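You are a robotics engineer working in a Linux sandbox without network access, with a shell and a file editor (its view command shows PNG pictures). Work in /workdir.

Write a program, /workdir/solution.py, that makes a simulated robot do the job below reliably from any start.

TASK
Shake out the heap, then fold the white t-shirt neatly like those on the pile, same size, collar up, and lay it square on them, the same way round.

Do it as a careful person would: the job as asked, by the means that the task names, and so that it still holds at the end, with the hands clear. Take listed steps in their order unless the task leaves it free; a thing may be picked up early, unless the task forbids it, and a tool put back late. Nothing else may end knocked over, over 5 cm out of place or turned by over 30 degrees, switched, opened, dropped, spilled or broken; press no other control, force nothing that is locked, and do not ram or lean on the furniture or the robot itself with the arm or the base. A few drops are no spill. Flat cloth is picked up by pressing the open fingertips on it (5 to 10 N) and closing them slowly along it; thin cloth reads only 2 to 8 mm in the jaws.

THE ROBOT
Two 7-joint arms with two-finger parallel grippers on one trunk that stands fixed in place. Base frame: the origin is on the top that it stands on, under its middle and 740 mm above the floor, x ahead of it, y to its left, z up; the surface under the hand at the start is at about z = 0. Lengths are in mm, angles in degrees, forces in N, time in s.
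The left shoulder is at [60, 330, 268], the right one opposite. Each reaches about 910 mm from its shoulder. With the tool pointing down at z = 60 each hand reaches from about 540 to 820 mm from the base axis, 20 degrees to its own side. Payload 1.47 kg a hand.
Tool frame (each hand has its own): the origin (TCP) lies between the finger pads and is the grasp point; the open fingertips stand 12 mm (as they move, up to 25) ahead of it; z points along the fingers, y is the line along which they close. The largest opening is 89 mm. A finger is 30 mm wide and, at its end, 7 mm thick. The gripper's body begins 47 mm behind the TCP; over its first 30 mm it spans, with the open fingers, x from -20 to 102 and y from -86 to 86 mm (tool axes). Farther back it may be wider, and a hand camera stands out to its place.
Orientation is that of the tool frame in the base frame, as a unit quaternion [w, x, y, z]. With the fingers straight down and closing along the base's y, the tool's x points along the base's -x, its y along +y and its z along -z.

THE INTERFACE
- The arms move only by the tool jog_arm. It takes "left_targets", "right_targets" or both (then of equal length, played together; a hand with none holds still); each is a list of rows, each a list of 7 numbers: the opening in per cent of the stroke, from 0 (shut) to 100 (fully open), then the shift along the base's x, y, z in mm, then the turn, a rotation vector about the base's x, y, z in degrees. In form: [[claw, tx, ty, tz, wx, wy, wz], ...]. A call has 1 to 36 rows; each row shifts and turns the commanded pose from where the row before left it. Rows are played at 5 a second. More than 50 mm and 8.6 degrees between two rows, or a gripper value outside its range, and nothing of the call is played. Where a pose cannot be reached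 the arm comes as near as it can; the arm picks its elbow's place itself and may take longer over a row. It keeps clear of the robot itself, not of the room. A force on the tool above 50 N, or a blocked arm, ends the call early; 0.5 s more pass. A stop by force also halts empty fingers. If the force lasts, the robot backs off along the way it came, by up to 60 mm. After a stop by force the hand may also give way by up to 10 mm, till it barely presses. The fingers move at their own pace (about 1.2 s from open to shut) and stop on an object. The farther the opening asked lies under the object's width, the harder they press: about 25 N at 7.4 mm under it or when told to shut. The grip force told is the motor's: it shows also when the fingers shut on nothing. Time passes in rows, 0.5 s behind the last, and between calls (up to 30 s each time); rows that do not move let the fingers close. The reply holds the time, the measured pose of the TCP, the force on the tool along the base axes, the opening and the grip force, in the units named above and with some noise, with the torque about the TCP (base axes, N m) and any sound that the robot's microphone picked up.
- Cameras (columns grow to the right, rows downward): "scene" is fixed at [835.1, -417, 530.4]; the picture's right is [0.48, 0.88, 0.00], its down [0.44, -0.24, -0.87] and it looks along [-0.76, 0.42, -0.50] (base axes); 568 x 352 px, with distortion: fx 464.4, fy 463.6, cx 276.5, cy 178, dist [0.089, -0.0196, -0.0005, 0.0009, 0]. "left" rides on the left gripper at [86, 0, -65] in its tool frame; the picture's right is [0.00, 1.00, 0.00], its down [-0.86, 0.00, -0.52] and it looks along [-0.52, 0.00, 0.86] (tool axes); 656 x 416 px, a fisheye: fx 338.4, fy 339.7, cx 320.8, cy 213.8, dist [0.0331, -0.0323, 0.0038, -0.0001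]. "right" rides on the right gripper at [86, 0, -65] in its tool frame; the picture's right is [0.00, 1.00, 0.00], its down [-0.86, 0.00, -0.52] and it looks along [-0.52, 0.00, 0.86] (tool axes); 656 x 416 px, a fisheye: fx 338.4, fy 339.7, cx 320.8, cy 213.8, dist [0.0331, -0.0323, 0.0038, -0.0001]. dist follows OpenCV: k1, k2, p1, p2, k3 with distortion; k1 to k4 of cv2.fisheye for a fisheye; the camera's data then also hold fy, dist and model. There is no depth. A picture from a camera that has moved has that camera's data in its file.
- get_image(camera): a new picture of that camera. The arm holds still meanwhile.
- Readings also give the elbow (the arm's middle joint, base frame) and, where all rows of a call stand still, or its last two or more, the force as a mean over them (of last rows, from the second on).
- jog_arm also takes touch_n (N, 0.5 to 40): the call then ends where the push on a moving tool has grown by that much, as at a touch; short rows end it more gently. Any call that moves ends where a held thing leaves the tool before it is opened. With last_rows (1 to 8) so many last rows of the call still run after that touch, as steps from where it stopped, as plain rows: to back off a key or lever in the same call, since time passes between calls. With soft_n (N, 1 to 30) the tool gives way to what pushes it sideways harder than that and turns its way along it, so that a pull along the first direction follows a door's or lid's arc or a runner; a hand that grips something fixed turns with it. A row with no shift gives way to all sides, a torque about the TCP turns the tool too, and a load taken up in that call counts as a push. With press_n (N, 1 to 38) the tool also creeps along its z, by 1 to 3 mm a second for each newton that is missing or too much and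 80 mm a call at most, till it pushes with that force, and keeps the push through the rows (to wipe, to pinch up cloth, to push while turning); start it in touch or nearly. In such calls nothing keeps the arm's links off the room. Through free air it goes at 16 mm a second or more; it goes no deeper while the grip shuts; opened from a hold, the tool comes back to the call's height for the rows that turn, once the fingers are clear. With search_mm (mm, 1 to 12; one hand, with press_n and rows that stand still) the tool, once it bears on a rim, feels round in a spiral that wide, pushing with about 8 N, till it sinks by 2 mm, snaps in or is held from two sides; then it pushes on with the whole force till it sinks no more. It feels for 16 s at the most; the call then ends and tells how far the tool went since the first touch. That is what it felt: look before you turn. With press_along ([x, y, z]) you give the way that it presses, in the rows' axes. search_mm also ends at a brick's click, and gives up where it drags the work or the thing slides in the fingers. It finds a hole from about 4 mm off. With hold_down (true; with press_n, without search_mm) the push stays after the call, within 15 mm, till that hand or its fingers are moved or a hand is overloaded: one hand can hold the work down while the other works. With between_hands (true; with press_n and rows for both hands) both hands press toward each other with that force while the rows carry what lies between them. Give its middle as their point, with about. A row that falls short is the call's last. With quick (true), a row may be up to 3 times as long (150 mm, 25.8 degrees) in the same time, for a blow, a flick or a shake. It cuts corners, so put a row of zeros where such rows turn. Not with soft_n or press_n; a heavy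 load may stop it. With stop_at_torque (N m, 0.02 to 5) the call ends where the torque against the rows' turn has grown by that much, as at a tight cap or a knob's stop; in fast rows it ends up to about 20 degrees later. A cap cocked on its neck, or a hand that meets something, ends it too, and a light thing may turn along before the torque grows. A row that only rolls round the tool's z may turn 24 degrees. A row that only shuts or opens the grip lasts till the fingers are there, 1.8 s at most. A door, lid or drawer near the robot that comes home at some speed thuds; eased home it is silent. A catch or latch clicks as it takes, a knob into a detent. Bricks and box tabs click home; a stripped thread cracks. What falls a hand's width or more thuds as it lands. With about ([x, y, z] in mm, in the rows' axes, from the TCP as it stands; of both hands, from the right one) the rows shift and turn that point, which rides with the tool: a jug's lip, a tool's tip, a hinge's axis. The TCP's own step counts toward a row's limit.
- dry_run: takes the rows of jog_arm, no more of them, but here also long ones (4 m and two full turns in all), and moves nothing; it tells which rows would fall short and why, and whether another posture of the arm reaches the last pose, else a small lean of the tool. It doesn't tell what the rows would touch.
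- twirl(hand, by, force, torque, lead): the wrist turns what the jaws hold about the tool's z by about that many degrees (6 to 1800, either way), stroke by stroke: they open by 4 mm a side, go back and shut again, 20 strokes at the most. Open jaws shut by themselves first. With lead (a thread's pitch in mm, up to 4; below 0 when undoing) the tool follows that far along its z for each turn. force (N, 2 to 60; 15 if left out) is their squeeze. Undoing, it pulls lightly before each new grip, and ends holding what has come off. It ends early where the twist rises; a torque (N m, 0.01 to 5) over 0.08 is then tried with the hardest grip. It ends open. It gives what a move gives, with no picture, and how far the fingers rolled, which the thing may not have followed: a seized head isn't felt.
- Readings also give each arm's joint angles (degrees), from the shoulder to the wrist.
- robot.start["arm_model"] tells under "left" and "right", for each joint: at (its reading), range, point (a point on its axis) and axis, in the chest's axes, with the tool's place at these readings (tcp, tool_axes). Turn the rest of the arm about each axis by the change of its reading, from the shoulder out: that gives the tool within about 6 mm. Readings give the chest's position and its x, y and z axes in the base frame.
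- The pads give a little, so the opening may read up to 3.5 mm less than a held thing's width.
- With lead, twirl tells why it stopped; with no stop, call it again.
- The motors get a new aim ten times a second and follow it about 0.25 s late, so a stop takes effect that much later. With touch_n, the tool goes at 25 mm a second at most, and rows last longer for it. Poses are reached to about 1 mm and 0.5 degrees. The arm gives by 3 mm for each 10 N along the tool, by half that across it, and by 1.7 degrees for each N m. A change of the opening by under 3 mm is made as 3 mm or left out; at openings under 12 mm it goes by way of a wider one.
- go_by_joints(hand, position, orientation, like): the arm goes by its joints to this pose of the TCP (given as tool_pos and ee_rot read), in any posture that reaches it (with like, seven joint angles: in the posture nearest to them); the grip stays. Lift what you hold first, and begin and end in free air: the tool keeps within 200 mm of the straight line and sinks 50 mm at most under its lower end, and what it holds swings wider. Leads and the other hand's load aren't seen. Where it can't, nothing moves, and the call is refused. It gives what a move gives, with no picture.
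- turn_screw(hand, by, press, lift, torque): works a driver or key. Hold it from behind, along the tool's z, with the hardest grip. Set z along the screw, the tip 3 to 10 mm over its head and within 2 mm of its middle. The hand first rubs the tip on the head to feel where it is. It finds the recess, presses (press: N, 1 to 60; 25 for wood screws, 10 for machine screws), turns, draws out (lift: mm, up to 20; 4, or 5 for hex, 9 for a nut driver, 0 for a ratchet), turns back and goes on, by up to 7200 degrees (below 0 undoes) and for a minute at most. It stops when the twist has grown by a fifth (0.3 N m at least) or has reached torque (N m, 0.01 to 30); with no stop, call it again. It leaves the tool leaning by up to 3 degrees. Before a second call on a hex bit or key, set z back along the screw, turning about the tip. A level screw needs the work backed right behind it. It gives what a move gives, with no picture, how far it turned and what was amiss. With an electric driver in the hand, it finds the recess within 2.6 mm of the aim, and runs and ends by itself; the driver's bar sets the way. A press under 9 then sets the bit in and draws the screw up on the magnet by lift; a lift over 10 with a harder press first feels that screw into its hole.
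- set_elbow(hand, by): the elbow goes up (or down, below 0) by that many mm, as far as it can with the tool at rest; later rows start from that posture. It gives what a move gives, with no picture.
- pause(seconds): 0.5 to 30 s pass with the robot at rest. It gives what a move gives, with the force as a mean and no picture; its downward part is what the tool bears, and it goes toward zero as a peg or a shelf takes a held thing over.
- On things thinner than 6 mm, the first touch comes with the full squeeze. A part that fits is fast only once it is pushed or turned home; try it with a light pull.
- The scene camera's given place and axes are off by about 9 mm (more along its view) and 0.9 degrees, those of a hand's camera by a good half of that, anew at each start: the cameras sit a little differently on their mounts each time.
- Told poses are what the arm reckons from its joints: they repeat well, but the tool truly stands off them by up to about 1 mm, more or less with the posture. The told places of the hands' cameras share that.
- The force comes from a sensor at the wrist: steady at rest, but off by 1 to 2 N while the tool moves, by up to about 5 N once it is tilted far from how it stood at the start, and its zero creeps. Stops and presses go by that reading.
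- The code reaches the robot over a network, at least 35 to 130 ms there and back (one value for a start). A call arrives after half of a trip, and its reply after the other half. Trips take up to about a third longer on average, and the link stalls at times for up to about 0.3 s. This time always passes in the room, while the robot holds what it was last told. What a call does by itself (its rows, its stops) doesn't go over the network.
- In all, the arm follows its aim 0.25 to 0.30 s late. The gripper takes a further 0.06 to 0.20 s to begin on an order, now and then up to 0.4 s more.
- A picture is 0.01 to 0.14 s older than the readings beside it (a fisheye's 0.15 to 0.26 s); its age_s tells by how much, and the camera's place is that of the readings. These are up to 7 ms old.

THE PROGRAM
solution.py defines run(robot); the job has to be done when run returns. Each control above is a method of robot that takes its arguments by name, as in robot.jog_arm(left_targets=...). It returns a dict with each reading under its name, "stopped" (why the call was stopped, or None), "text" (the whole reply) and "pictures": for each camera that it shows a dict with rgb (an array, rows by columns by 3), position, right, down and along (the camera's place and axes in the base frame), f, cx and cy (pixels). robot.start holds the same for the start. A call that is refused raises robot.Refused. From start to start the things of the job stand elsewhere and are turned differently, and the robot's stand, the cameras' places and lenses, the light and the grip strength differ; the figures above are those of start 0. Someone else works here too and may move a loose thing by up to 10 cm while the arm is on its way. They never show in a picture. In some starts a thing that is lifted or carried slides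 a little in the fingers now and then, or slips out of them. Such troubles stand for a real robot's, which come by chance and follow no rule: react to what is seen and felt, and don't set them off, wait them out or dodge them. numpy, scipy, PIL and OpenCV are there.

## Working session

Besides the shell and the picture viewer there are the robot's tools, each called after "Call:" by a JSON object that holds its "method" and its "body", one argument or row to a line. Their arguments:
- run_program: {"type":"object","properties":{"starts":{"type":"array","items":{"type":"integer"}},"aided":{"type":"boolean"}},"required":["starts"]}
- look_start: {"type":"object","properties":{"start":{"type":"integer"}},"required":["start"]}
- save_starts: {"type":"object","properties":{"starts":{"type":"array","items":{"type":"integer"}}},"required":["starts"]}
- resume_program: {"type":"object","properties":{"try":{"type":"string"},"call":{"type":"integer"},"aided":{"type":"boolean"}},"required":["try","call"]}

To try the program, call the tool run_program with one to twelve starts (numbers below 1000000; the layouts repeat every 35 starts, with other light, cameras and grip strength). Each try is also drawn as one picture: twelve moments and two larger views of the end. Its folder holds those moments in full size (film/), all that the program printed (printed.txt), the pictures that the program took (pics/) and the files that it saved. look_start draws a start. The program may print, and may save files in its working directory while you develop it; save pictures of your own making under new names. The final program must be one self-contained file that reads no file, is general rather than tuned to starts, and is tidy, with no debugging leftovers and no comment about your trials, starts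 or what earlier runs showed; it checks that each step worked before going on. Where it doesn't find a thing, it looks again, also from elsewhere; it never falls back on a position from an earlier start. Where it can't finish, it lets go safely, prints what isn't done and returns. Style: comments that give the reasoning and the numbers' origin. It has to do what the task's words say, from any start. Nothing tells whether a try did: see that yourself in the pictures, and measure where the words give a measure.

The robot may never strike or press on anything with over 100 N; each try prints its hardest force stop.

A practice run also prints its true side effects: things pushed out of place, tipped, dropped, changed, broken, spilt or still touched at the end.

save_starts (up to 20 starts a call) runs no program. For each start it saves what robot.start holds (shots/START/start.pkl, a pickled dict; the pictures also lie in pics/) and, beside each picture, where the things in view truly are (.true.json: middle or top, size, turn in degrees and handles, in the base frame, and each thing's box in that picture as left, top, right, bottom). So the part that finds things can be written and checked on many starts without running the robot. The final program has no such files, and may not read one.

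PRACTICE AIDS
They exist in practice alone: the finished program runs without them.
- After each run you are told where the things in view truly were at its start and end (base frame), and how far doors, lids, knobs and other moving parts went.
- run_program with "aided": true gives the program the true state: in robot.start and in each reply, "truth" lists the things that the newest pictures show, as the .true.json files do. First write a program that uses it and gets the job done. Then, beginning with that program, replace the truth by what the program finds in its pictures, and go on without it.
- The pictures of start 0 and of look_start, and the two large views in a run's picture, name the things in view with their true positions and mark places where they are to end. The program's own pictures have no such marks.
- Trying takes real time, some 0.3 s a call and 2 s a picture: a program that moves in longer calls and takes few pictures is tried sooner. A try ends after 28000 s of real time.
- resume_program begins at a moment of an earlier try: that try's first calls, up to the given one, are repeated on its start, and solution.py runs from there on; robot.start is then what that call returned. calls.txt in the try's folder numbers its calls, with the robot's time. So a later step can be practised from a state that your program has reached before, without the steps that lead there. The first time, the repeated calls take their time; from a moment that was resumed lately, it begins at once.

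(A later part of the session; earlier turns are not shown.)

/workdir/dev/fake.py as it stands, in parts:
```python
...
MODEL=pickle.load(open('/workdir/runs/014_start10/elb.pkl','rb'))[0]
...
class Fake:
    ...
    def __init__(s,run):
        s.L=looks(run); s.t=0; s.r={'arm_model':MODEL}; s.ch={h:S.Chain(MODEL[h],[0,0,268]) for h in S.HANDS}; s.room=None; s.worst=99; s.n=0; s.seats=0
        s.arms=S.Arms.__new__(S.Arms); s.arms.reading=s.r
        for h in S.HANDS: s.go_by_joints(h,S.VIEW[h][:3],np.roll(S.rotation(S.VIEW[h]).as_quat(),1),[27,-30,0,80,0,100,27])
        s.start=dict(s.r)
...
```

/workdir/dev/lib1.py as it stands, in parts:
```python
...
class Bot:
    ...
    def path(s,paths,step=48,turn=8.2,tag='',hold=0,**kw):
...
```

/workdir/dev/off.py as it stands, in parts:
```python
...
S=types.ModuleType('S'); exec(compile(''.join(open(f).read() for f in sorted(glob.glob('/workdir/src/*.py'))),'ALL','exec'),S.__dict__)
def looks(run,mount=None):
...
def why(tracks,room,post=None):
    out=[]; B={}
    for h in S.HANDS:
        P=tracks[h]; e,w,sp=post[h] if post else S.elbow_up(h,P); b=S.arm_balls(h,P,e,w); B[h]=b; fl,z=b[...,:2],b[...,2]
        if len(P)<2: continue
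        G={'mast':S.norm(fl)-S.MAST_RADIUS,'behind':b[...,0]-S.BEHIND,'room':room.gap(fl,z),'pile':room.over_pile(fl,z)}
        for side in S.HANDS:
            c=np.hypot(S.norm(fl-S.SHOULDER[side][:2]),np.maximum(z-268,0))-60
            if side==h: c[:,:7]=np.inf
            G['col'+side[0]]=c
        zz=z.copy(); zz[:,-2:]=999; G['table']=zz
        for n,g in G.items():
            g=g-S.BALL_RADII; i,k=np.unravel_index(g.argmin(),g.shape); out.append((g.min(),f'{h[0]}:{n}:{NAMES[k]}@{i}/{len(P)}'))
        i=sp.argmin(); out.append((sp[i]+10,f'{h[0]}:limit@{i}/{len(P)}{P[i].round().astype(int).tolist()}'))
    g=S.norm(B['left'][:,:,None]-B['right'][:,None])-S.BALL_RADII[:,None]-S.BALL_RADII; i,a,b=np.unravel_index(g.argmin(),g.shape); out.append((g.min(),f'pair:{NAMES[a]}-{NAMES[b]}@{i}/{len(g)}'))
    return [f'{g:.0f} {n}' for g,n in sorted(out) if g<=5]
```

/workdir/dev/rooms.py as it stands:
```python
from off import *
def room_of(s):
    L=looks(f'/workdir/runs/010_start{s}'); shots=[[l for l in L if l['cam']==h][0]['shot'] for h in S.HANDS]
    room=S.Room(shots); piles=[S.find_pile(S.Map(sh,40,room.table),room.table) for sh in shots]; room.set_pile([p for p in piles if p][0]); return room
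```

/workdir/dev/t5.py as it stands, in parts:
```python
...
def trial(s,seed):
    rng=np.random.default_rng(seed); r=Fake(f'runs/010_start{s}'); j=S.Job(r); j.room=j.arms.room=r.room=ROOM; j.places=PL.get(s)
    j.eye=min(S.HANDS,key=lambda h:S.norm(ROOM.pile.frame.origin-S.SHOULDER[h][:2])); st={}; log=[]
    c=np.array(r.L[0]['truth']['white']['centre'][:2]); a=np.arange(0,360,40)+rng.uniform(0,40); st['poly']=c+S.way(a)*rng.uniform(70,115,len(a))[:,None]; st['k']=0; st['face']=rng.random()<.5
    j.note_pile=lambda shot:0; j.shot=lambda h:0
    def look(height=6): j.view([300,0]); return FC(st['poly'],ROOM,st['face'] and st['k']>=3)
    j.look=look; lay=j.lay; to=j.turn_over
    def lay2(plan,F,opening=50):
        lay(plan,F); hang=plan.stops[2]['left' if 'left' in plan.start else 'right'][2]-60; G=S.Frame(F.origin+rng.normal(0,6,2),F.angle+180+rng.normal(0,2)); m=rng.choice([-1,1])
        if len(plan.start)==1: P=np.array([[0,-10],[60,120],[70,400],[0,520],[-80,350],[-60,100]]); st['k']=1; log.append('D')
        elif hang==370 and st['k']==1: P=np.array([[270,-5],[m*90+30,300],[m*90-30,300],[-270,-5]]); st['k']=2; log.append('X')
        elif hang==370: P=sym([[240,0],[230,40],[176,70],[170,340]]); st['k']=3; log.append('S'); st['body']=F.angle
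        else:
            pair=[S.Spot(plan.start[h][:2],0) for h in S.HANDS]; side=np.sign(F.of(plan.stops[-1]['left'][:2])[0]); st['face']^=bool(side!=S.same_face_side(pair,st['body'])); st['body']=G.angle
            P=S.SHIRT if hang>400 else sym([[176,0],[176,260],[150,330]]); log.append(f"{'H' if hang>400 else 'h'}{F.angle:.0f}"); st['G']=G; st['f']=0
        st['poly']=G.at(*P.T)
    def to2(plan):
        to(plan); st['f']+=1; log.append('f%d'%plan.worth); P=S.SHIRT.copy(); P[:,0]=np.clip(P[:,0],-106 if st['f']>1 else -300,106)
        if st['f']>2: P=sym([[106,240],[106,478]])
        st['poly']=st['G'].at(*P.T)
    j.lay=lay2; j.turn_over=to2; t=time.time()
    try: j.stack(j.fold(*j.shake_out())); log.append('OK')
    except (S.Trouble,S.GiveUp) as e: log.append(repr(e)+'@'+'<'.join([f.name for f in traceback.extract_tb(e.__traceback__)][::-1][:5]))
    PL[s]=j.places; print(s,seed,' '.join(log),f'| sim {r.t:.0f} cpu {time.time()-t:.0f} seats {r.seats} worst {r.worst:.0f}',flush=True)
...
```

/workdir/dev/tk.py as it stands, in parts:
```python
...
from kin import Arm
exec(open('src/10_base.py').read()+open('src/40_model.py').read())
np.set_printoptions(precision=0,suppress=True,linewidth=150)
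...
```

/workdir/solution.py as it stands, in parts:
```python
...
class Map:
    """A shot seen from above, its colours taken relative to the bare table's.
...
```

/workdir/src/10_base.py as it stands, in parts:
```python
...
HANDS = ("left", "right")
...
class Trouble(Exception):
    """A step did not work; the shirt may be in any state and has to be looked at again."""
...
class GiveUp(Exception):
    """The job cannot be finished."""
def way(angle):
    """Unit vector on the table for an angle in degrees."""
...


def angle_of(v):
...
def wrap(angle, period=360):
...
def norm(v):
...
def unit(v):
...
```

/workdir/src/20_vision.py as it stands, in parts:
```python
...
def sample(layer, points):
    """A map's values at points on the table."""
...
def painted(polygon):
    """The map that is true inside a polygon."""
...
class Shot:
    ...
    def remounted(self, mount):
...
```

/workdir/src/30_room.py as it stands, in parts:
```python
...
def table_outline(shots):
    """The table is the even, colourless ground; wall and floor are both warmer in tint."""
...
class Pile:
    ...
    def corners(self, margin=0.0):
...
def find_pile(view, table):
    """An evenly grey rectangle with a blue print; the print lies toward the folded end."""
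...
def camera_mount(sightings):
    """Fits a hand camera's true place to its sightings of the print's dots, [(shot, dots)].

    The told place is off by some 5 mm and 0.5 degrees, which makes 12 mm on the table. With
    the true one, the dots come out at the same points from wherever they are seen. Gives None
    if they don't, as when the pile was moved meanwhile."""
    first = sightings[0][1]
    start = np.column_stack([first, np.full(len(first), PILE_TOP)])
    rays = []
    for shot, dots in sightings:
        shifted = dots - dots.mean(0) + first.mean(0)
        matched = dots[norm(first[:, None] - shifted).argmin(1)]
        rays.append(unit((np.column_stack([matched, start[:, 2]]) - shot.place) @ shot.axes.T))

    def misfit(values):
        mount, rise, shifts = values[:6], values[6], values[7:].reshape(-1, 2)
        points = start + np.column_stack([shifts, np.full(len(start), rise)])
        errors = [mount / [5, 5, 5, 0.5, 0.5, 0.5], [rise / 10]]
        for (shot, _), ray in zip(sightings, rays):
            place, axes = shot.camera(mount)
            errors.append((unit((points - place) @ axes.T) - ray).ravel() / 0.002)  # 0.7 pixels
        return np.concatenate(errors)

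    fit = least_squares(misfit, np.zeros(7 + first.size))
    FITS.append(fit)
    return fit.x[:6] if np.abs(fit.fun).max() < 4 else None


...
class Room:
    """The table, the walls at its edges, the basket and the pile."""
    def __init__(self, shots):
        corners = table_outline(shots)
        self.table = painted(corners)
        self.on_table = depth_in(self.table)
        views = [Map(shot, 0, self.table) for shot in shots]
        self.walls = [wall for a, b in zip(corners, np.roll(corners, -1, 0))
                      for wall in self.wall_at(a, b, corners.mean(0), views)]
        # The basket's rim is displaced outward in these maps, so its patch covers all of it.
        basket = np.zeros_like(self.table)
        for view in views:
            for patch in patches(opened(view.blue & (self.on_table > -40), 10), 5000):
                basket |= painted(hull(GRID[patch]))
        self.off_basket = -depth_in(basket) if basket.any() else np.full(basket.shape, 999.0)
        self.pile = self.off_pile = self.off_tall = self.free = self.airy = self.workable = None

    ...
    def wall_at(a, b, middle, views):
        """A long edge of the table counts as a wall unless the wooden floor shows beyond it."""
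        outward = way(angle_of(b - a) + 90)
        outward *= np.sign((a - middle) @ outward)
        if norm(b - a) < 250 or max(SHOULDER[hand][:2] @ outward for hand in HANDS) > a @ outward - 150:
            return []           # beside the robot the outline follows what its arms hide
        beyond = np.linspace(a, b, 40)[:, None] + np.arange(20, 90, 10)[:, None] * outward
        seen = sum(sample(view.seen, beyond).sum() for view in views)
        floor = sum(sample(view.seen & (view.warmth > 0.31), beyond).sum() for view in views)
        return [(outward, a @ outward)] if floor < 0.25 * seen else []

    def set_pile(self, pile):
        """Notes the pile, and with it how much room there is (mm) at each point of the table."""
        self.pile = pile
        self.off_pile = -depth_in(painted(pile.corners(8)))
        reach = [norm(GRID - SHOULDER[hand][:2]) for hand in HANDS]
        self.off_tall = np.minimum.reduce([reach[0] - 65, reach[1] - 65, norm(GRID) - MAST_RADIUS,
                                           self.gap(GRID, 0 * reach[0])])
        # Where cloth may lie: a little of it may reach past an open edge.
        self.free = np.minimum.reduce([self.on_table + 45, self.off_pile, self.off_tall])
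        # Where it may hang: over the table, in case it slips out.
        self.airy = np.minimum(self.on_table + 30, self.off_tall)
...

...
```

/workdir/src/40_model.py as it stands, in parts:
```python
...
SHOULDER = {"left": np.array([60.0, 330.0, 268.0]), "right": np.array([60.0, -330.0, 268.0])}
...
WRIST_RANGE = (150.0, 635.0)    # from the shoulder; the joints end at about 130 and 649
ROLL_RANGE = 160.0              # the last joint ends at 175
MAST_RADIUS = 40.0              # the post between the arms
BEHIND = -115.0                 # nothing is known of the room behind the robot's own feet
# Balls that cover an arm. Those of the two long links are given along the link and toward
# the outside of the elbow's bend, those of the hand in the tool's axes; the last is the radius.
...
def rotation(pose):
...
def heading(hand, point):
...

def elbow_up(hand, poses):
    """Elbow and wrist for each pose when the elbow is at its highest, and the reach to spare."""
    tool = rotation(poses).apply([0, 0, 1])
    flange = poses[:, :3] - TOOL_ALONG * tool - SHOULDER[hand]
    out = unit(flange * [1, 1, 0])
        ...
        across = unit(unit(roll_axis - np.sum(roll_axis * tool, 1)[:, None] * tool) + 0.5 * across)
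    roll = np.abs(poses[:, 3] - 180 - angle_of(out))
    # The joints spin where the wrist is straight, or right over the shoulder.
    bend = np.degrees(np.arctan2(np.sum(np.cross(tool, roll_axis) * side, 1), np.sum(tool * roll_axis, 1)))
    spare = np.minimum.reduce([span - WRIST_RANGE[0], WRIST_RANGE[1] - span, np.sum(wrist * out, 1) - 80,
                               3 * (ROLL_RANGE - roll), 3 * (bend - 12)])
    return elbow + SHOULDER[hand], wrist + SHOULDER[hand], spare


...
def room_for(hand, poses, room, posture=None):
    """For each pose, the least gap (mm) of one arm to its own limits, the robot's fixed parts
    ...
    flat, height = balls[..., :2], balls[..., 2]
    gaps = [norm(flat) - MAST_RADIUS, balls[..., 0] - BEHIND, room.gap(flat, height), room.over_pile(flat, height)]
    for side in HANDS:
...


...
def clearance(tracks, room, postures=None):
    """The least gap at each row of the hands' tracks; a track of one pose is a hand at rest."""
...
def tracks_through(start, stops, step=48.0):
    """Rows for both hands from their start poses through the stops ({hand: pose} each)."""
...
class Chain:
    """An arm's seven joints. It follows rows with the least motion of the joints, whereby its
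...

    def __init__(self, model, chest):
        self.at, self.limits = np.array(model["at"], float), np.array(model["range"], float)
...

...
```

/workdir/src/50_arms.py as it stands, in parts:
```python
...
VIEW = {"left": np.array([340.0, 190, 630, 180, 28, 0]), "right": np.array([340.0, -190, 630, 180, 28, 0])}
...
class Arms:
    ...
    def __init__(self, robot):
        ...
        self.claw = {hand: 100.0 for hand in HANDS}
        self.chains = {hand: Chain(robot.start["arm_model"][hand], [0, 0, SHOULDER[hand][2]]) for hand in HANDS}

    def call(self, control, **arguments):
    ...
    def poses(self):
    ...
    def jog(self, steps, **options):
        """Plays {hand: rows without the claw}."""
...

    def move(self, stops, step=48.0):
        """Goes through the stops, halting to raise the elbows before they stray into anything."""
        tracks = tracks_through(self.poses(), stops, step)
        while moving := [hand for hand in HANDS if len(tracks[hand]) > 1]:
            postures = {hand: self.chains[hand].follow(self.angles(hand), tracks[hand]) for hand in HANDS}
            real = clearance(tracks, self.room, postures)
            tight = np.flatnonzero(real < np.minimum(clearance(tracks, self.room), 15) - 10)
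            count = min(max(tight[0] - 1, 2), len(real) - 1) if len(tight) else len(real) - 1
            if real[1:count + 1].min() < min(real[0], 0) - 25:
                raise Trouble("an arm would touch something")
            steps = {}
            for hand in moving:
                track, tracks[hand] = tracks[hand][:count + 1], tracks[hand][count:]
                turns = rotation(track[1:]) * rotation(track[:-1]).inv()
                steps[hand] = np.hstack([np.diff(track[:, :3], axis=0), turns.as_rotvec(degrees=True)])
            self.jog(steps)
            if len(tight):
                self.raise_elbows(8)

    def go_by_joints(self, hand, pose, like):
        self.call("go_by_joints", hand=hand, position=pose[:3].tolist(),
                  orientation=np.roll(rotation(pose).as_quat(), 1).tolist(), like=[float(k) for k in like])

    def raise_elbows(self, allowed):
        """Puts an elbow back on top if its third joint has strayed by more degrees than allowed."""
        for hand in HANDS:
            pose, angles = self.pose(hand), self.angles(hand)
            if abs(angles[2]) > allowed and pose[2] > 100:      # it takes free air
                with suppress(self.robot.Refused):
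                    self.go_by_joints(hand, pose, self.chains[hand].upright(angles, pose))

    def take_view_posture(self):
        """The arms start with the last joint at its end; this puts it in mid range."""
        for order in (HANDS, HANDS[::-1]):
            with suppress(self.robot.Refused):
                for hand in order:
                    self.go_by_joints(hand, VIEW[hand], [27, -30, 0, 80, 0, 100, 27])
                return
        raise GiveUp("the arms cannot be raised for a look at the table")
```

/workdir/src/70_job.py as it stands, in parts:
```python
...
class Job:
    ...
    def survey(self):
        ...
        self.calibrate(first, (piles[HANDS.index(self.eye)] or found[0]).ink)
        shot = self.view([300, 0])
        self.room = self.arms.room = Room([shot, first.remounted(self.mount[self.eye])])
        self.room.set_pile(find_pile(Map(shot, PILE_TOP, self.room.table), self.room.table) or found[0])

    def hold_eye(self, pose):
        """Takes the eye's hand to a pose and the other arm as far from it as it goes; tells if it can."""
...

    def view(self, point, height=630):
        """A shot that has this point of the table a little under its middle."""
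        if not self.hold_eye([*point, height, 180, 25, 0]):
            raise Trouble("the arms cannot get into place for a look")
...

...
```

View /workdir/out/a.png

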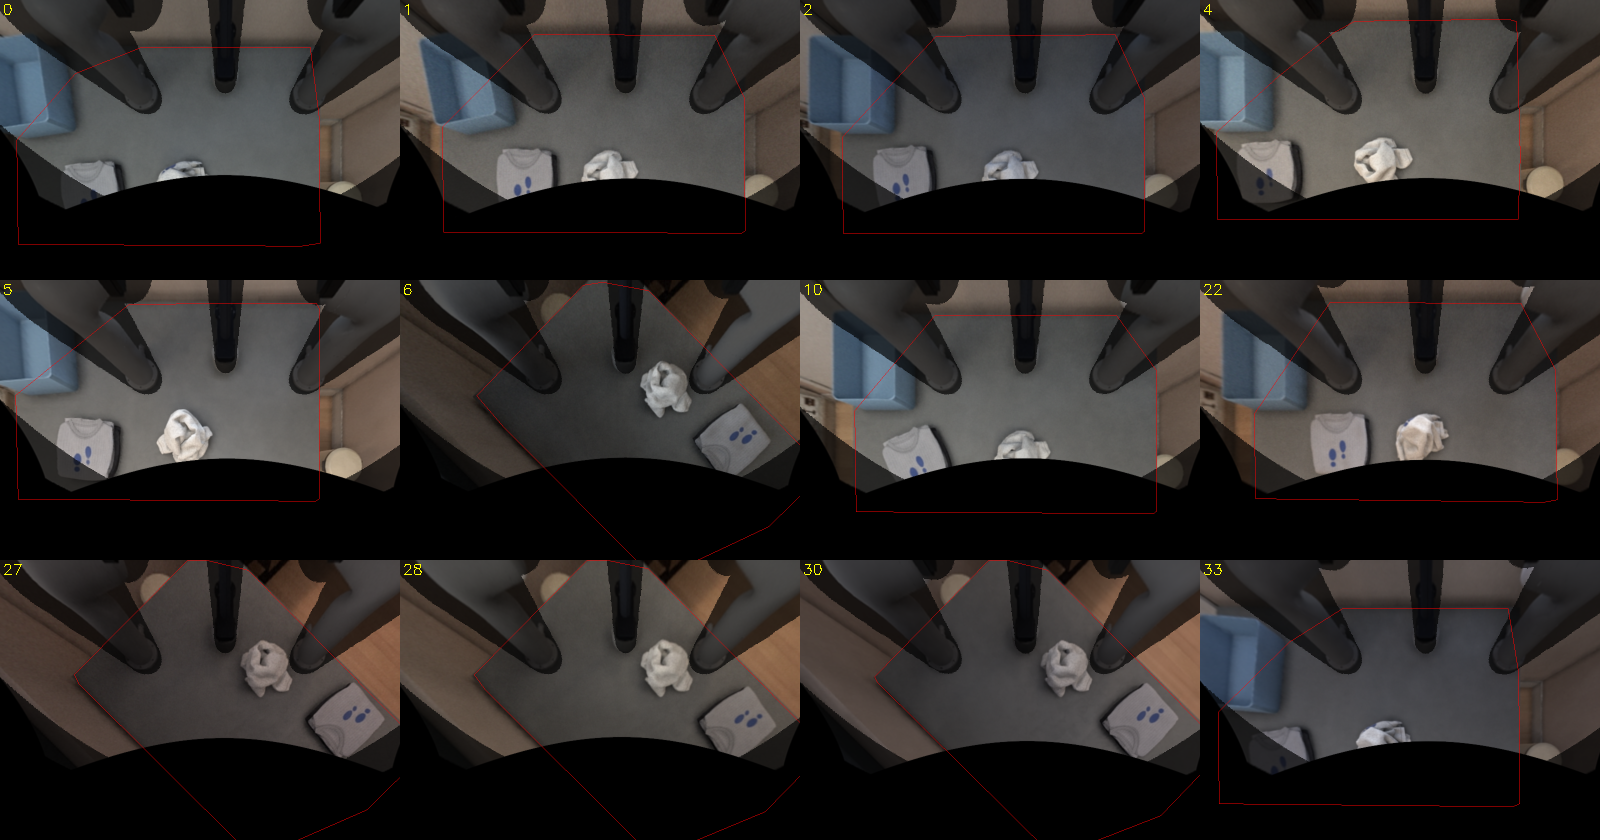

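```bash
cd /workdir && export OMP_NUM_THREADS=1 OPENBLAS_NUM_THREADS=1; python3 - <<'E'
import sys; sys.path.insert(0,'/workdir/dev')
from off import *
for s in (0,1,2,4,5,6,10,22,27,28,30,33):
    L=looks(f'/workdir/runs/015_start{s}'); eye=L[-1]['cam']; first=[l for l in L if l['cam']==eye][0]['shot'].remounted(L[-1]['mount'])
    shots=[L[-2]['shot'],L[-1]['shot'],first]; C=S.table_outline(shots); T=S.painted(C); V=[S.Map(x,0,T) for x in shots]; o=[]
    for a,b in zip(C,np.roll(C,-1,0)):
        if S.norm(b-a)<250: continue
        out=S.way(S.angle_of(b-a)+90); out*=np.sign((a-C.mean(0))@out)
        B=np.linspace(a,b,40)[:,None]+np.arange(20,90,10)[:,None]*out
        ok=np.array([S.sample(v.seen&~v.blue&(v.warmth>0.1),B)>.5 for v in V]); w=np.array([S.sample(v.warmth,B) for v in V])[ok]; l=np.array([S.sample(v.light,B) for v in V])[ok]
        o.append(f"{S.angle_of(out):.0f}/{a@out:.0f}: {ok.any(0).mean():.2f} "+(f"w{np.percentile(w,50):.2f},{np.percentile(w,75):.2f} l{np.median(l):.2f}" if len(w) else ''))
    print(s,' | '.join(o))
E
```

```text
0 90/375: 1.00 w0.27,0.40 l-0.26 | 97/354: 0.21 w0.33,0.34 l-0.15 | -180/132: 0.85 w0.22,0.24 l0.15 | -158/246: 0.05 w0.22,0.23 l0.19 | -131/468: 0.03 w0.20,0.40 l0.12 | -89/837: 1.00 w0.45,0.46 l-0.11 | -0/662: 1.00 w0.41,0.42 l-0.04
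1 90/475: 1.00 w0.25,0.31 l-0.24 | 115/401: 0.12 w0.29,0.30 l-0.09 | 180/181: 0.72 w0.21,0.22 l0.13 | -135/386: 0.11 w0.44,0.45 l0.00 | -89/735: 1.00 w0.43,0.44 l-0.10 | -0/610: 1.00 w0.41,0.44 l-0.06
2 90/476: 1.00 w0.29,0.35 l-0.30 | 115/403: 0.11 w0.33,0.33 l-0.02 | -180/179: 0.73 w0.24,0.26 l0.11 | -133/381: 0.01 w0.34,0.37 l-0.05 | -89/734: 1.00 w0.46,0.47 l-0.09 | -0/613: 1.00 w0.43,0.45 l-0.06
4 -0/556: 1.00 w0.40,0.43 l-0.06 | 88/389: 1.00 w0.24,0.39 l-0.29 | 91/372: 0.41 w0.31,0.48 l-0.30 | -179/240: 0.66 w0.22,0.23 l0.19 | -142/376: 0.00  | -138/405: 0.00 w0.20,0.20 l0.06 | -90/835: 1.00 w0.43,0.45 l-0.13
5 90/376: 0.62 w0.29,0.42 l-0.25 | -180/226: 0.62 w0.23,0.23 l0.13 | -141/415: 0.03 w0.37,0.45 l-0.01 | -89/841: 1.00 w0.44,0.45 l-0.12 | -0/562: 1.00 w0.40,0.42 l-0.06
6 44/877: 1.00 w0.49,0.50 l-0.16 | 134/262: 0.80 w0.48,0.50 l-0.15 | -134/329: 0.62 w0.33,0.36 l-0.10 | -45/533: 0.93 w0.16,0.19 l0.37 | 25/847: 0.07 w0.47,0.48 l-0.06
10 90/524: 1.00 w0.27,0.31 l-0.15 | 126/401: 0.08 w0.28,0.29 l0.08 | 180/179: 0.77 w0.21,0.22 l0.16 | -130/391: 0.06 w0.43,0.43 l0.02 | -89/685: 1.00 w0.43,0.44 l-0.10 | -0/611: 1.00 w0.38,0.41 l-0.03
22 91/522: 1.00 w0.30,0.33 l-0.28 | 118/444: 0.10 w0.34,0.35 l-0.13 | 180/229: 0.77 w0.22,0.23 l0.12 | -124/445: 0.03 w0.44,0.45 l-0.04 | -89/688: 1.00 w0.45,0.46 l-0.13 | -1/562: 1.00 w0.44,0.47 l-0.13
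27 45/881: 1.00 w0.47,0.48 l-0.10 | 135/262: 0.80 w0.45,0.47 l-0.07 | -135/332: 0.64 w0.28,0.30 l0.08 | -45/537: 0.95 w0.19,0.20 l0.26 | 24/849: 0.12 w0.46,0.47 l0.01
28 46/880: 1.00 w0.46,0.47 l-0.05 | 135/266: 0.80 w0.44,0.46 l-0.04 | -135/333: 0.64 w0.27,0.29 l0.12 | -45/536: 0.95 w0.18,0.19 l0.31 | 23/849: 0.04 w0.39,0.44 l0.05
30 46/877: 1.00 w0.45,0.47 l-0.08 | 135/261: 0.80 w0.44,0.45 l-0.03 | -134/328: 0.65 w0.27,0.28 l0.08 | -45/536: 0.95 w0.19,0.20 l0.27 | 21/851: 0.21 w0.46,0.47 l-0.02
33 90/373: 1.00 w0.31,0.44 l-0.26 | 99/348: 0.15 w0.30,0.31 l-0.12 | 180/127: 0.85 w0.24,0.26 l0.07 | -148/283: 0.06 w0.24,0.24 l0.04 | -135/376: 0.02 w0.36,0.38 l0.01 | -89/831: 1.00 w0.45,0.46 l-0.10 | -1/662: 1.00 w0.44,0.46 l-0.08
```

```bash
cd /workdir && export OMP_NUM_THREADS=1 OPENBLAS_NUM_THREADS=1; python3 - <<'E'
p='src/30_room.py'; s=open(p).read()
s=s.replace('''                      for wall in self.wall_at(a, b, corners.mean(0), views)]
''','''                      for wall in self.wall_at(a, b, corners.mean(0), views)]
        # Nothing is known of the room behind the table, so that is shunned like a wall.
        self.walls.append((way(180), max(-corners[:, 0].min(), 115)))       # 115: the robot's own feet
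''')
a=s.index('        """A long edge of the table counts'); b=s.index("    def set_pile")
s=s[:a]+'''        """A wall at a long edge of the table shows as a light, slightly warm strip beyond it.

        The floor is much warmer (0.38 and up), and what lies below the table is darker."""
        outward = way(angle_of(b - a) + 90)
        outward *= np.sign((a - middle) @ outward)
        if norm(b - a) < 250 or max(SHOULDER[hand][:2] @ outward for hand in HANDS) > a @ outward - 160:
            return []           # the arms could not work with a wall that near
        beyond = np.linspace(a, b, 40)[:, None] + np.arange(20, 90, 10)[:, None] * outward
        seen, warmth, light = np.array([[sample(layer, beyond) for layer in (view.seen, view.warmth, view.light)]
                                        for view in views]).swapaxes(0, 1)
        shown = (seen > 0.5) & (warmth > 0.1)       # not so where the arms or the basket hide the edge
        if shown.any(0).mean() < 0.35 or np.median(warmth[shown]) > 0.34 or np.median(light[shown]) < -0.08:
            return []
        return [(outward, a @ outward - 10)]        # switches stand out from it

'''+s[b:]
s=s.replace("errors = [mount / [5, 5, 5, 0.5, 0.5, 0.5], [rise / 10]]","errors = [mount / [4, 4, 9, 0.5, 0.5, 0.5], [rise / 10]]")
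s=s.replace("np.abs(fit.fun).max() < 4 else None","np.abs(fit.fun[7:]).max() < 4 else None")
open(p,'w').write(s)

p='src/40_model.py'; s=open(p).read()
s=s.replace("BEHIND = -115.0                 # nothing is known of the room behind the robot's own feet\n","")
s=s.replace("balls[..., 0] - BEHIND, ","")
a=s.index("    def __init__(self, model, chest):")
s=s[:a]+'''    def __init__(self, hand, model):
        self.hand, chest = hand, SHOULDER[hand] * [0, 0, 1]
        self.at, self.limits = np.array(model["at"], float), np.array(model["range"], float)
        self.points, self.axes = model["point"] + chest, unit(np.array(model["axis"], float))
        self.tcp, self.tool = model["tcp"] + chest, np.transpose(model["tool_axes"])

    def placed(self, angles):
        """The joints' points and axes, the TCP and the tool's axes at these joint angles."""
        turn, shift, points, axes = np.eye(3), np.zeros(3), [], []
        for point, axis, angle in zip(self.points, self.axes, np.radians(angles - self.at)):
            points.append(turn @ point + shift)
            axes.append(turn @ axis)
            turn = turn @ cv2.Rodrigues(axis * angle)[0]
            shift = points[-1] - turn @ point
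        return np.array(points), np.array(axes), turn @ self.tcp + shift, turn @ self.tool

    def toward(self, angles, pose, rounds=3, used=np.ones((7, 1))):
        """The nearest joint angles that reach a pose (Gauss-Newton; a radian counts as 200 mm)."""
        goal = rotation(pose).as_matrix()
        for _ in range(rounds):
            points, axes, tcp, tool = self.placed(angles)
            error = np.append(pose[:3] - tcp, 200 * cv2.Rodrigues(goal @ tool.T)[0])
            effect = used * np.hstack([np.cross(axes, tcp - points), 200 * axes])
            change = np.degrees(effect @ np.linalg.solve(effect.T @ effect + 100 * np.eye(6), error))
            angles = angles + change * 20 / max(20, np.abs(change).max())
        return angles

    def follow(self, angles, track):
        """The posture (elbows, wrists, room to the joints' ends) at each pose of a track.

        A third joint at 45 degrees counts as no room left, since from there on it strays fast."""
        rows = []
        for pose in track:
            angles = self.toward(angles, pose)
            points = self.placed(angles)[0]
            to_end = np.minimum(angles - self.limits[:, 0], self.limits[:, 1] - angles).min()
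            rows.append((points[3], points[5], min(3 * (to_end - 4), max(35 - abs(angles[2]), -10))))
        return tuple(np.array(part) for part in zip(*rows))

    def upright(self, pose):
        """The joint angles for a pose with the elbow at its highest, which is with no third joint."""
        out, mirror = heading(self.hand, pose), np.sign(SHOULDER[self.hand][1])
        guess = np.array([-mirror * out, -20, 0, 110, 0, 70, mirror * (pose[3] - 180 - out)])
        return self.toward(guess, pose, 15, 1 - np.eye(7)[:, [2]])
'''
open(p,'w').write(s)

p='src/50_arms.py'; s=open(p).read()
s=s.replace('Chain(robot.start["arm_model"][hand], [0, 0, SHOULDER[hand][2]])','Chain(hand, robot.start["arm_model"][hand])')
a=s.index("    def move(")
s=s[:a]+'''    def move(self, stops, step=48.0):
        """Goes through the stops, halting to raise the elbows before they stray into anything."""
        tracks, least = tracks_through(self.poses(), stops, step), 0
        while moving := [hand for hand in HANDS if len(tracks[hand]) > 1]:
            postures = {hand: self.chains[hand].follow(self.angles(hand), tracks[hand]) for hand in HANDS}
            real = clearance(tracks, self.room, postures)
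            tight = np.flatnonzero(real < np.minimum(clearance(tracks, self.room), 15) - 10)
            count = max(tight[0] - 1, least) if len(tight) else len(real) - 1
            if real[:count + 1].min() < min(real[0], 0) - 25:
                raise Trouble("an arm would touch something")
            steps = {}
            for hand in moving:
                track, tracks[hand] = tracks[hand][:count + 1], tracks[hand][count:]
                turns = rotation(track)
                steps[hand] = [[*(track[k + 1, :3] - track[k, :3]), *(turns[k + 1] * turns[k].inv()).as_rotvec(degrees=True)]
                               for k in range(len(track) - 1)]
            self.jog(steps)
            if len(tight):
                self.raise_elbows(5)
            least = 2

    def go_by_joints(self, hand, pose):
        self.call("go_by_joints", hand=hand, position=pose[:3].tolist(),
                  orientation=np.roll(rotation(pose).as_quat(), 1).tolist(),
                  like=self.chains[hand].upright(pose).tolist())

    def raise_elbows(self, allowed):
        """Puts an elbow back on top if its third joint has strayed by more degrees than allowed."""
        for hand in HANDS:
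            if abs(self.angles(hand)[2]) > allowed and self.pose(hand)[2] > 80:     # it takes free air
                with suppress(self.robot.Refused):
                    self.go_by_joints(hand, self.pose(hand))

    def take_view_posture(self):
        """The arms start with the last joint at its end; this puts it in mid range."""
        for order in (HANDS, HANDS[::-1]):
            with suppress(self.robot.Refused):
                for hand in order:
                    self.go_by_joints(hand, VIEW[hand])
                return
        raise GiveUp("the arms cannot be raised for a look at the table")
'''
open(p,'w').write(s)

p='src/70_job.py'; s=open(p).read()
s=s.replace('''        shot = self.view([300, 0])
        self.room = self.arms.room = Room([shot, first.remounted(self.mount[self.eye])])
''','''        back, shot = self.view([330, 0], 500, -8), self.view([300, 0])
        self.room = self.arms.room = Room([shot, back, first.remounted(self.mount[self.eye])])
''')
s=s.replace('''    def view(self, point, height=630):
        """A shot that has this point of the table a little under its middle."""
        if not self.hold_eye([*point, height, 180, 25, 0]):''','''    def view(self, point, height=630, lean=25):
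        """A shot from over this point; leaning by 31 degrees, the camera would look straight down."""
        if not self.hold_eye([*point, height, 180, lean, 0]):''')
open(p,'w').write(s)

p='dev/off.py'; s=open(p).read()
s=s.replace("'behind':b[...,0]-S.BEHIND,","")
open(p,'w').write(s)
p='dev/fake.py'; s=open(p).read()
s=s.replace("S.Chain(MODEL[h],[0,0,268])","S.Chain(h,MODEL[h])")
open(p,'w').write(s)
open('dev/rooms.py','w').write('''from off import *
def room_of(s):
    L=looks(f'/workdir/runs/015_start{s}'); eye=L[-1]['cam']; first=[l for l in L if l['cam']==eye][0]['shot'].remounted(L[-1]['mount'])
    room=S.Room([L[-2]['shot'],L[-1]['shot'],first]); room.set_pile(S.find_pile(S.Map(L[-2]['shot'],40,room.table),room.table) or S.find_pile(S.Map(first,40,room.table),room.table)); return room
''')
E
python3 - <<'E'
import sys; sys.path.insert(0,'/workdir/dev')
from fake import *
from rooms import *
for s in (0,4,6,10,22,30): print(s,[(round(float(S.angle_of(o))),round(float(d))) for o,d in room_of(s).walls])
rng=np.random.default_rng(0); R=room_of(22); bad=0;n=0
for h in S.HANDS:
    ch=S.Chain(h,MODEL[h]); print(ch.upright(S.VIEW[h]).round())
    for i in range(600):
        p=np.array([rng.uniform(100,750),rng.uniform(-600,600),rng.uniform(40,650),0,*rng.normal(0,22,2)]); p[3]=S.heading(h,p)+180+rng.uniform(-160,160)
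        if S.room_for(h,p[None],R)[0][0]<0: continue
        q=ch.upright(p); P=ch.placed(q); e=S.norm(P[2]-p[:3]); d=S.norm(P[0][3]-S.elbow_up(h,p[None])[0][0]); n+=1
        if e>1 or d>15 or (q<ch.limits[:,0]).any() or (q>ch.limits[:,1]).any(): bad+=1; print(h,p.round(),q.round(),round(e),round(d))
print(bad,n)
E
```

```text
0 [(-180, 122), (180, 132)]
4 [(-179, 230), (180, 244)]
6 [(-45, 523), (180, 312)]
10 [(180, 169), (180, 180)]
22 [(180, 219), (180, 230)]
30 [(-45, 526), (180, 320)]
[ 42. -27.   0.  80. -19. 104.  34.]
left [190. 245. 541. 122.  61.  23.] [135. -47.   0. 122. -62. 155.  32.] 0 79
left [283. 512. 294. 272.   3.  33.] [-17. -55.   0. 156. -33.  69.  85.] 0 17
left [399. 306. 336. 301.  29. -27.] [-15. -48.   0. 150.  39.  61.  91.] 0 22
left [437. 292. 204. 206.  25. -26.] [ -4. -30.   0. 157.  48.  37. -13.] 0 23
left [369. 219. 591. 185.  49.  -2.] [ 36. -48.   0. 116. -27.  71.  40.] 0 16
left [425. -41. 308.  13.  58.  -9.] [ 57. -12.   0. 134. -78.  41. -54.] 0 19
left [512. 264. 289. 207.  41. -18.] [  8. -28.   0. 151.  40.  17.   1.] 0 28
left [258. 508. 593. 156.  39. -13.] [-86. -32.   0.  94.  47. 119. -87.] 0 20
left [406. 161. 588.  56.  41. -37.] [  15.  -44.    0.  120.   27.   55. -114.] 0 23
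left [138. 405. 517. 253. -22.   6.] [-12. -40.   0.  99. -15. 140.  51.] 0 18
left [196. 407. 521. 300.  65. -19.] [-144.  -52.    0.  130.   62.  159.   25.] 0 96
left [542. 435. 118.  67.  30. -14.] [ -15.    5.    0.  138.   65.   23. -186.] 0 7
left [256. 311. 410. 158.  25. -48.] [-66. -56.   0. 142.  49. 123. -71.] 0 42
left [262. 325. 531. 324.  11. -24.] [-38. -42.   0. 104.  30. 121. 122.] 0 22
left [120. 127. 511. 231. -37.  -8.] [ 33. -30.   0. 102.  35. 130. 103.] 0 19
left [245. 125.  69.  17. -34. -41.] [  14.    3.    0.  154.   53.   65. -190.] 0 2
[ 42. -27.   0.  80. -19. 104.  34.]
right [ 110. -314.  423.  223.    8.  -31.] [ 89. -56.   0. 125. -13. 141.  38.] 0 25
right [ 260. -298.  643.  187.   -3.   22.] [-26. -13.   0.  55.  35. 146.  -4.] 0 15
right [362.  62. 227.  86.  30.   9.] [ 58.  -8.   0. 134. -37.  35. 179.] 0 9
right [ 341. -101.  145.  187.   39.    9.] [ 39. -27.   0. 167. -80.  17. 106.] 0 36
right [ 187. -301.  387.  234.    3.  -22.] [ 51. -57.   0. 133. -18. 119. -10.] 0 18
right [ 394. -327.  152.   57.   18.  -33.] [ 20. -23.   0. 158. -51.  52. 179.] 0 14
right [ 388. -542.  174.  274.   24.  -30.] [-37. -26.   0. 164. -62.  11. -73.] 0 33
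right [ 509. -301.  216.   63.   29.   26.] [ -4. -16.   0. 146.  54.  33.  71.] 0 18
24 535
```

```bash
cd /workdir && export OMP_NUM_THREADS=1 OPENBLAS_NUM_THREADS=1; python3 - <<'E'
p='src/40_model.py'; s=open(p).read()
s=s.replace('''    tool = rotation(poses).apply([0, 0, 1])
    flange''','''    camera_side, _, tool = rotation(poses).as_matrix().transpose(2, 0, 1)
    flange''')
s=s.replace('''    roll = np.abs(poses[:, 3] - 180 - angle_of(out))
    # The joints spin where the wrist is straight, or right over the shoulder.
    bend = np.degrees(np.arctan2(np.sum(np.cross(tool, roll_axis) * side, 1), np.sum(tool * roll_axis, 1)))
    spare = np.minimum.reduce([span - WRIST_RANGE[0], WRIST_RANGE[1] - span, np.sum(wrist * out, 1) - 80,
                               3 * (ROLL_RANGE - roll), 3 * (bend - 12)])
''','''    roll = poses[:, 3] - 180 - angle_of(out)
    roll += wrap(turn_between(camera_side, across, tool) - roll)
    # The joints spin where the wrist is straight, or right over the shoulder.
    spare = np.minimum.reduce([span - WRIST_RANGE[0], WRIST_RANGE[1] - span, 3 * (ROLL_RANGE - np.abs(roll)),
                               3 * (turn_between(tool, roll_axis, side) - 12), np.sum(wrist * out, 1) - 80])
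''')
s=s.replace('''def elbow_up(hand, poses):''','''def turn_between(first, second, axis):
    return np.degrees(np.arctan2(np.sum(np.cross(first, second) * axis, 1), np.sum(first * second, 1)))


def elbow_up(hand, poses):''')
open(p,'w').write(s)
E
sed -i "s/Fake(f'runs\/010_start{s}')/Fake(f'runs\/015_start{s}')/" dev/t5.py
(timeout 560 python3 dev/t5.py 33 22 5 0 4 > out/t5a.txt 2>&1 &  timeout 560 python3 dev/t5.py 6 30 10 27 > out/t5b.txt 2>&1; wait); cut -c1-290 out/t5a.txt out/t5b.txt | sed 's/, /,/g'
```

```text
   tight carry<lay<spread 1/2 -13 plan 12 ['-13 r:room:elb@0/2'] [[176,237,408,176,-23,22],[165,-262,408,176,-28,-21]] [[33,-34,6,117,-1,128,32],[17,-36,11,119,0,132,28]]
33 0 D X S H120 f22 f12 f15 OK | sim 244 cpu 12 seats 33 worst -13
   tight travel<pinch<lay 1/2 -16 plan 13 ['-16 l:room:elb@0/2'] [[248,196,312,207,4,17],[300,0,630,180,29,5]] [[38,-42,8,138,-9,93,71],[70,-6,0,62,-26,107,59]]
33 1 D X S H120 H240 f16 f16 f16 OK | sim 301 cpu 6 seats 45 worst -16
   tight carry<lay<lay_by_hem 0/2 -9 plan 9 ['-9 l:room:elb@0/2'] [[176,271,300,179,-14,3],[496,271,300,359,14,20]] [[6,-59,8,146,7,108,10],[54,38,0,60,1,58,-126]]
   tight carry<lay<lay_by_hem 1/2 -23 plan 22 ['-23 l:room:elb@0/2'] [[176,244,280,179,-9,3],[496,243,280,359,11,15]] [[8,-64,14,150,12,103,14],[53,38,0,61,1,63,-127]]
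22 0 D X S H0 h270 H0 f19 f17 f-15 OK | sim 307 cpu 12 seats 39 worst -23
22 1 D X S H0 H0 H0 H0 f18 f10 f-13 OK | sim 312 cpu 6 seats 33 worst -4
5 0 D X S H280 f6 f15 f14 OK | sim 260 cpu 14 seats 38 worst 0
5 1 D X S H280 f5 f20 f5 OK | sim 250 cpu 5 seats 34 worst 5
0 0 D X S H120 f22 f16 f15 OK | sim 252 cpu 12 seats 37 worst -7
   tight carry<lay<spread 1/2 -24 plan 8 ['-24 r:room:elb@0/2'] [[167,236,413,57,-25,21],[197,-203,413,166,-8,-9]] [[43,-34,-2,116,0,130,-81],[27,-42,9,119,3,114,48]]
0 1 D X S H120 f21 f13 f14 OK | sim 259 cpu 5 seats 41 worst -24
4 0 D X S H280 f6 f16 f14 OK | sim 256 cpu 13 seats 36 worst 0
4 1 D X S H280 f5 f20 f5 OK | sim 245 cpu 5 seats 31 worst 5
   tight carry<stretch<lay 0/1 -13 plan -13 ['-13 r:mast:wr@0/2'] [[481,443,430,58,0,0],[67,96,430,299,0,-6]] [[-7,-5,-7,89,-1,96,-136],[78,-1,11,84,0,103,-30]]
   tight shake<lay<spread 2/8 -13 plan -13 ['-13 r:mast:wr@0/2'] [[481,443,430,58,0,0],[67,96,430,299,0,-6]] [[-8,-5,-7,89,-1,96,-136],[77,-1,12,84,0,103,-30]]
   tight shake<lay<spread 6/8 -13 plan -13 ['-13 r:mast:wr@0/2'] [[481,443,430,58,0,0],[67,96,430,299,0,-6]] [[-8,-5,-6,89,-1,96,-136],[76,-1,13,84,0,103,-30]]
   tight shake<lay<spread 6/8 -13 plan -13 ['-13 r:mast:wr@0/2'] [[481,443,430,58,0,0],[67,96,430,299,0,-6]] [[-8,-5,-6,89,-1,96,-136],[75,-1,13,84,0,103,-30]]
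6 0 D X S S D X S S D X S D X S S D Trouble('the shirt does not come to lie flat')@shake_out<trial | sim 519 cpu 70 seats 64 worst -13
   tight shake<lay<spread 0/8 -13 plan -13 ['-13 l:mast:fl@0/2'] [[43,169,430,192,2,24],[550,353,430,337,36,62]] [[59,-39,20,112,5,127,87],[43,42,17,65,-6,3,-104]]
6 1 D X S S H20 H240 H20 f12 f1 f2 OK | sim 385 cpu 17 seats 59 worst -13
30 0 D X S H230 f3 f8 Trouble('no clear way for the arms')@travel<hold_eye<view<look<fold | sim 191 cpu 16 seats 28 worst -2
   tight shake<lay<spread 0/8 -39 plan -3 ['-39 r:limit@0/2[550,369,430,341,39,68]'] [[43,185,430,180,-1,24],[550,369,430,341,39,68]] [[61,-41,17,114,6,129,75],[57,87,15,-16,-2,31,-114]]
   tight carry<lay<spread 3/15 -44 plan 35 ['-44 r:limit@0/2[564,332,350,341,33,43]'] [[56,147,350,180,0,0],[564,332,350,341,33,43]] [[62,-61,13,139,12,101,72],[55,86,8,-17,-8,57,-109]]
   tight carry<lay<spread 4/15 -53 plan 24 ['-53 r:limit@0/2[574,305,320,341,30,38]'] [[66,120,320,180,0,1],[574,305,320,341,30,38]] [[62,-56,15,142,12,94,71],[53,88,9,-20,-8,64,-111]]
   tight carry<lay<spread 5/15 -58 plan 11 ['-58 r:limit@0/2[583,278,290,341,27,32]'] [[76,93,290,180,0,2],[583,278,290,341,27,32]] [[60,-50,17,144,13,87,71],[51,89,9,-22,-8,71,-113]]
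   tight carry<lay<spread 6/15 -59 plan 8 ['-59 r:limit@0/2[593,251,259,341,24,27]'] [[86,66,259,180,-1,4],[593,251,259,341,24,27]] [[59,-42,19,145,13,80,71],[50,90,9,-22,-8,76,-115]]
30 1 D X Trouble('an arm would touch something')@move<let_go<lay<lay2<spread | sim 91 cpu 5 seats 11 worst -59
   tight carry<lay<spread 1/2 -17 plan 8 ['-17 l:room:elb@0/2'] [[165,285,408,174,-17,13],[143,-213,408,174,-5,-8]] [[11,-49,9,123,-1,125,10],[49,-52,3,125,1,116,56]]
   tight carry<lay<spread 1/2 -18 plan 33 ['-18 l:room:elb@0/2'] [[167,230,413,194,-5,8],[136,-216,413,285,-5,-8]] [[25,-52,9,124,3,116,45],[65,-52,-3,124,-2,118,-42]]
10 0 D X S H280 f12 f21 f17 OK | sim 256 cpu 13 seats 38 worst -18
   tight carry<lay<spread 1/2 -15 plan 23 ['-15 l:room:elb@0/2'] [[124,278,430,176,-19,15],[124,-222,430,177,-6,-10]] [[20,-50,9,119,0,133,21],[51,-50,4,120,2,122,56]]
   tight carry<lay<spread 1/2 -20 plan 17 ['-20 r:room:elb@0/2'] [[150,207,396,48,-4,6],[210,-234,396,171,-4,-6]] [[55,-53,0,128,-1,112,-77],[16,-50,10,127,3,109,32]]
10 1 D X S H280 f12 f16 f7 OK | sim 257 cpu 5 seats 39 worst -20
27 0 D X S H230 h270 H230 f-2 f-18 f11 OK | sim 303 cpu 15 seats 39 worst -4
27 1 D X S S H230 h270 H230 Trouble('the arms cannot make a fold where the shirt lies')@turn_over<to2<fold_side<fold<trial | sim 250 cpu 9 seats 35 worst 0
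```

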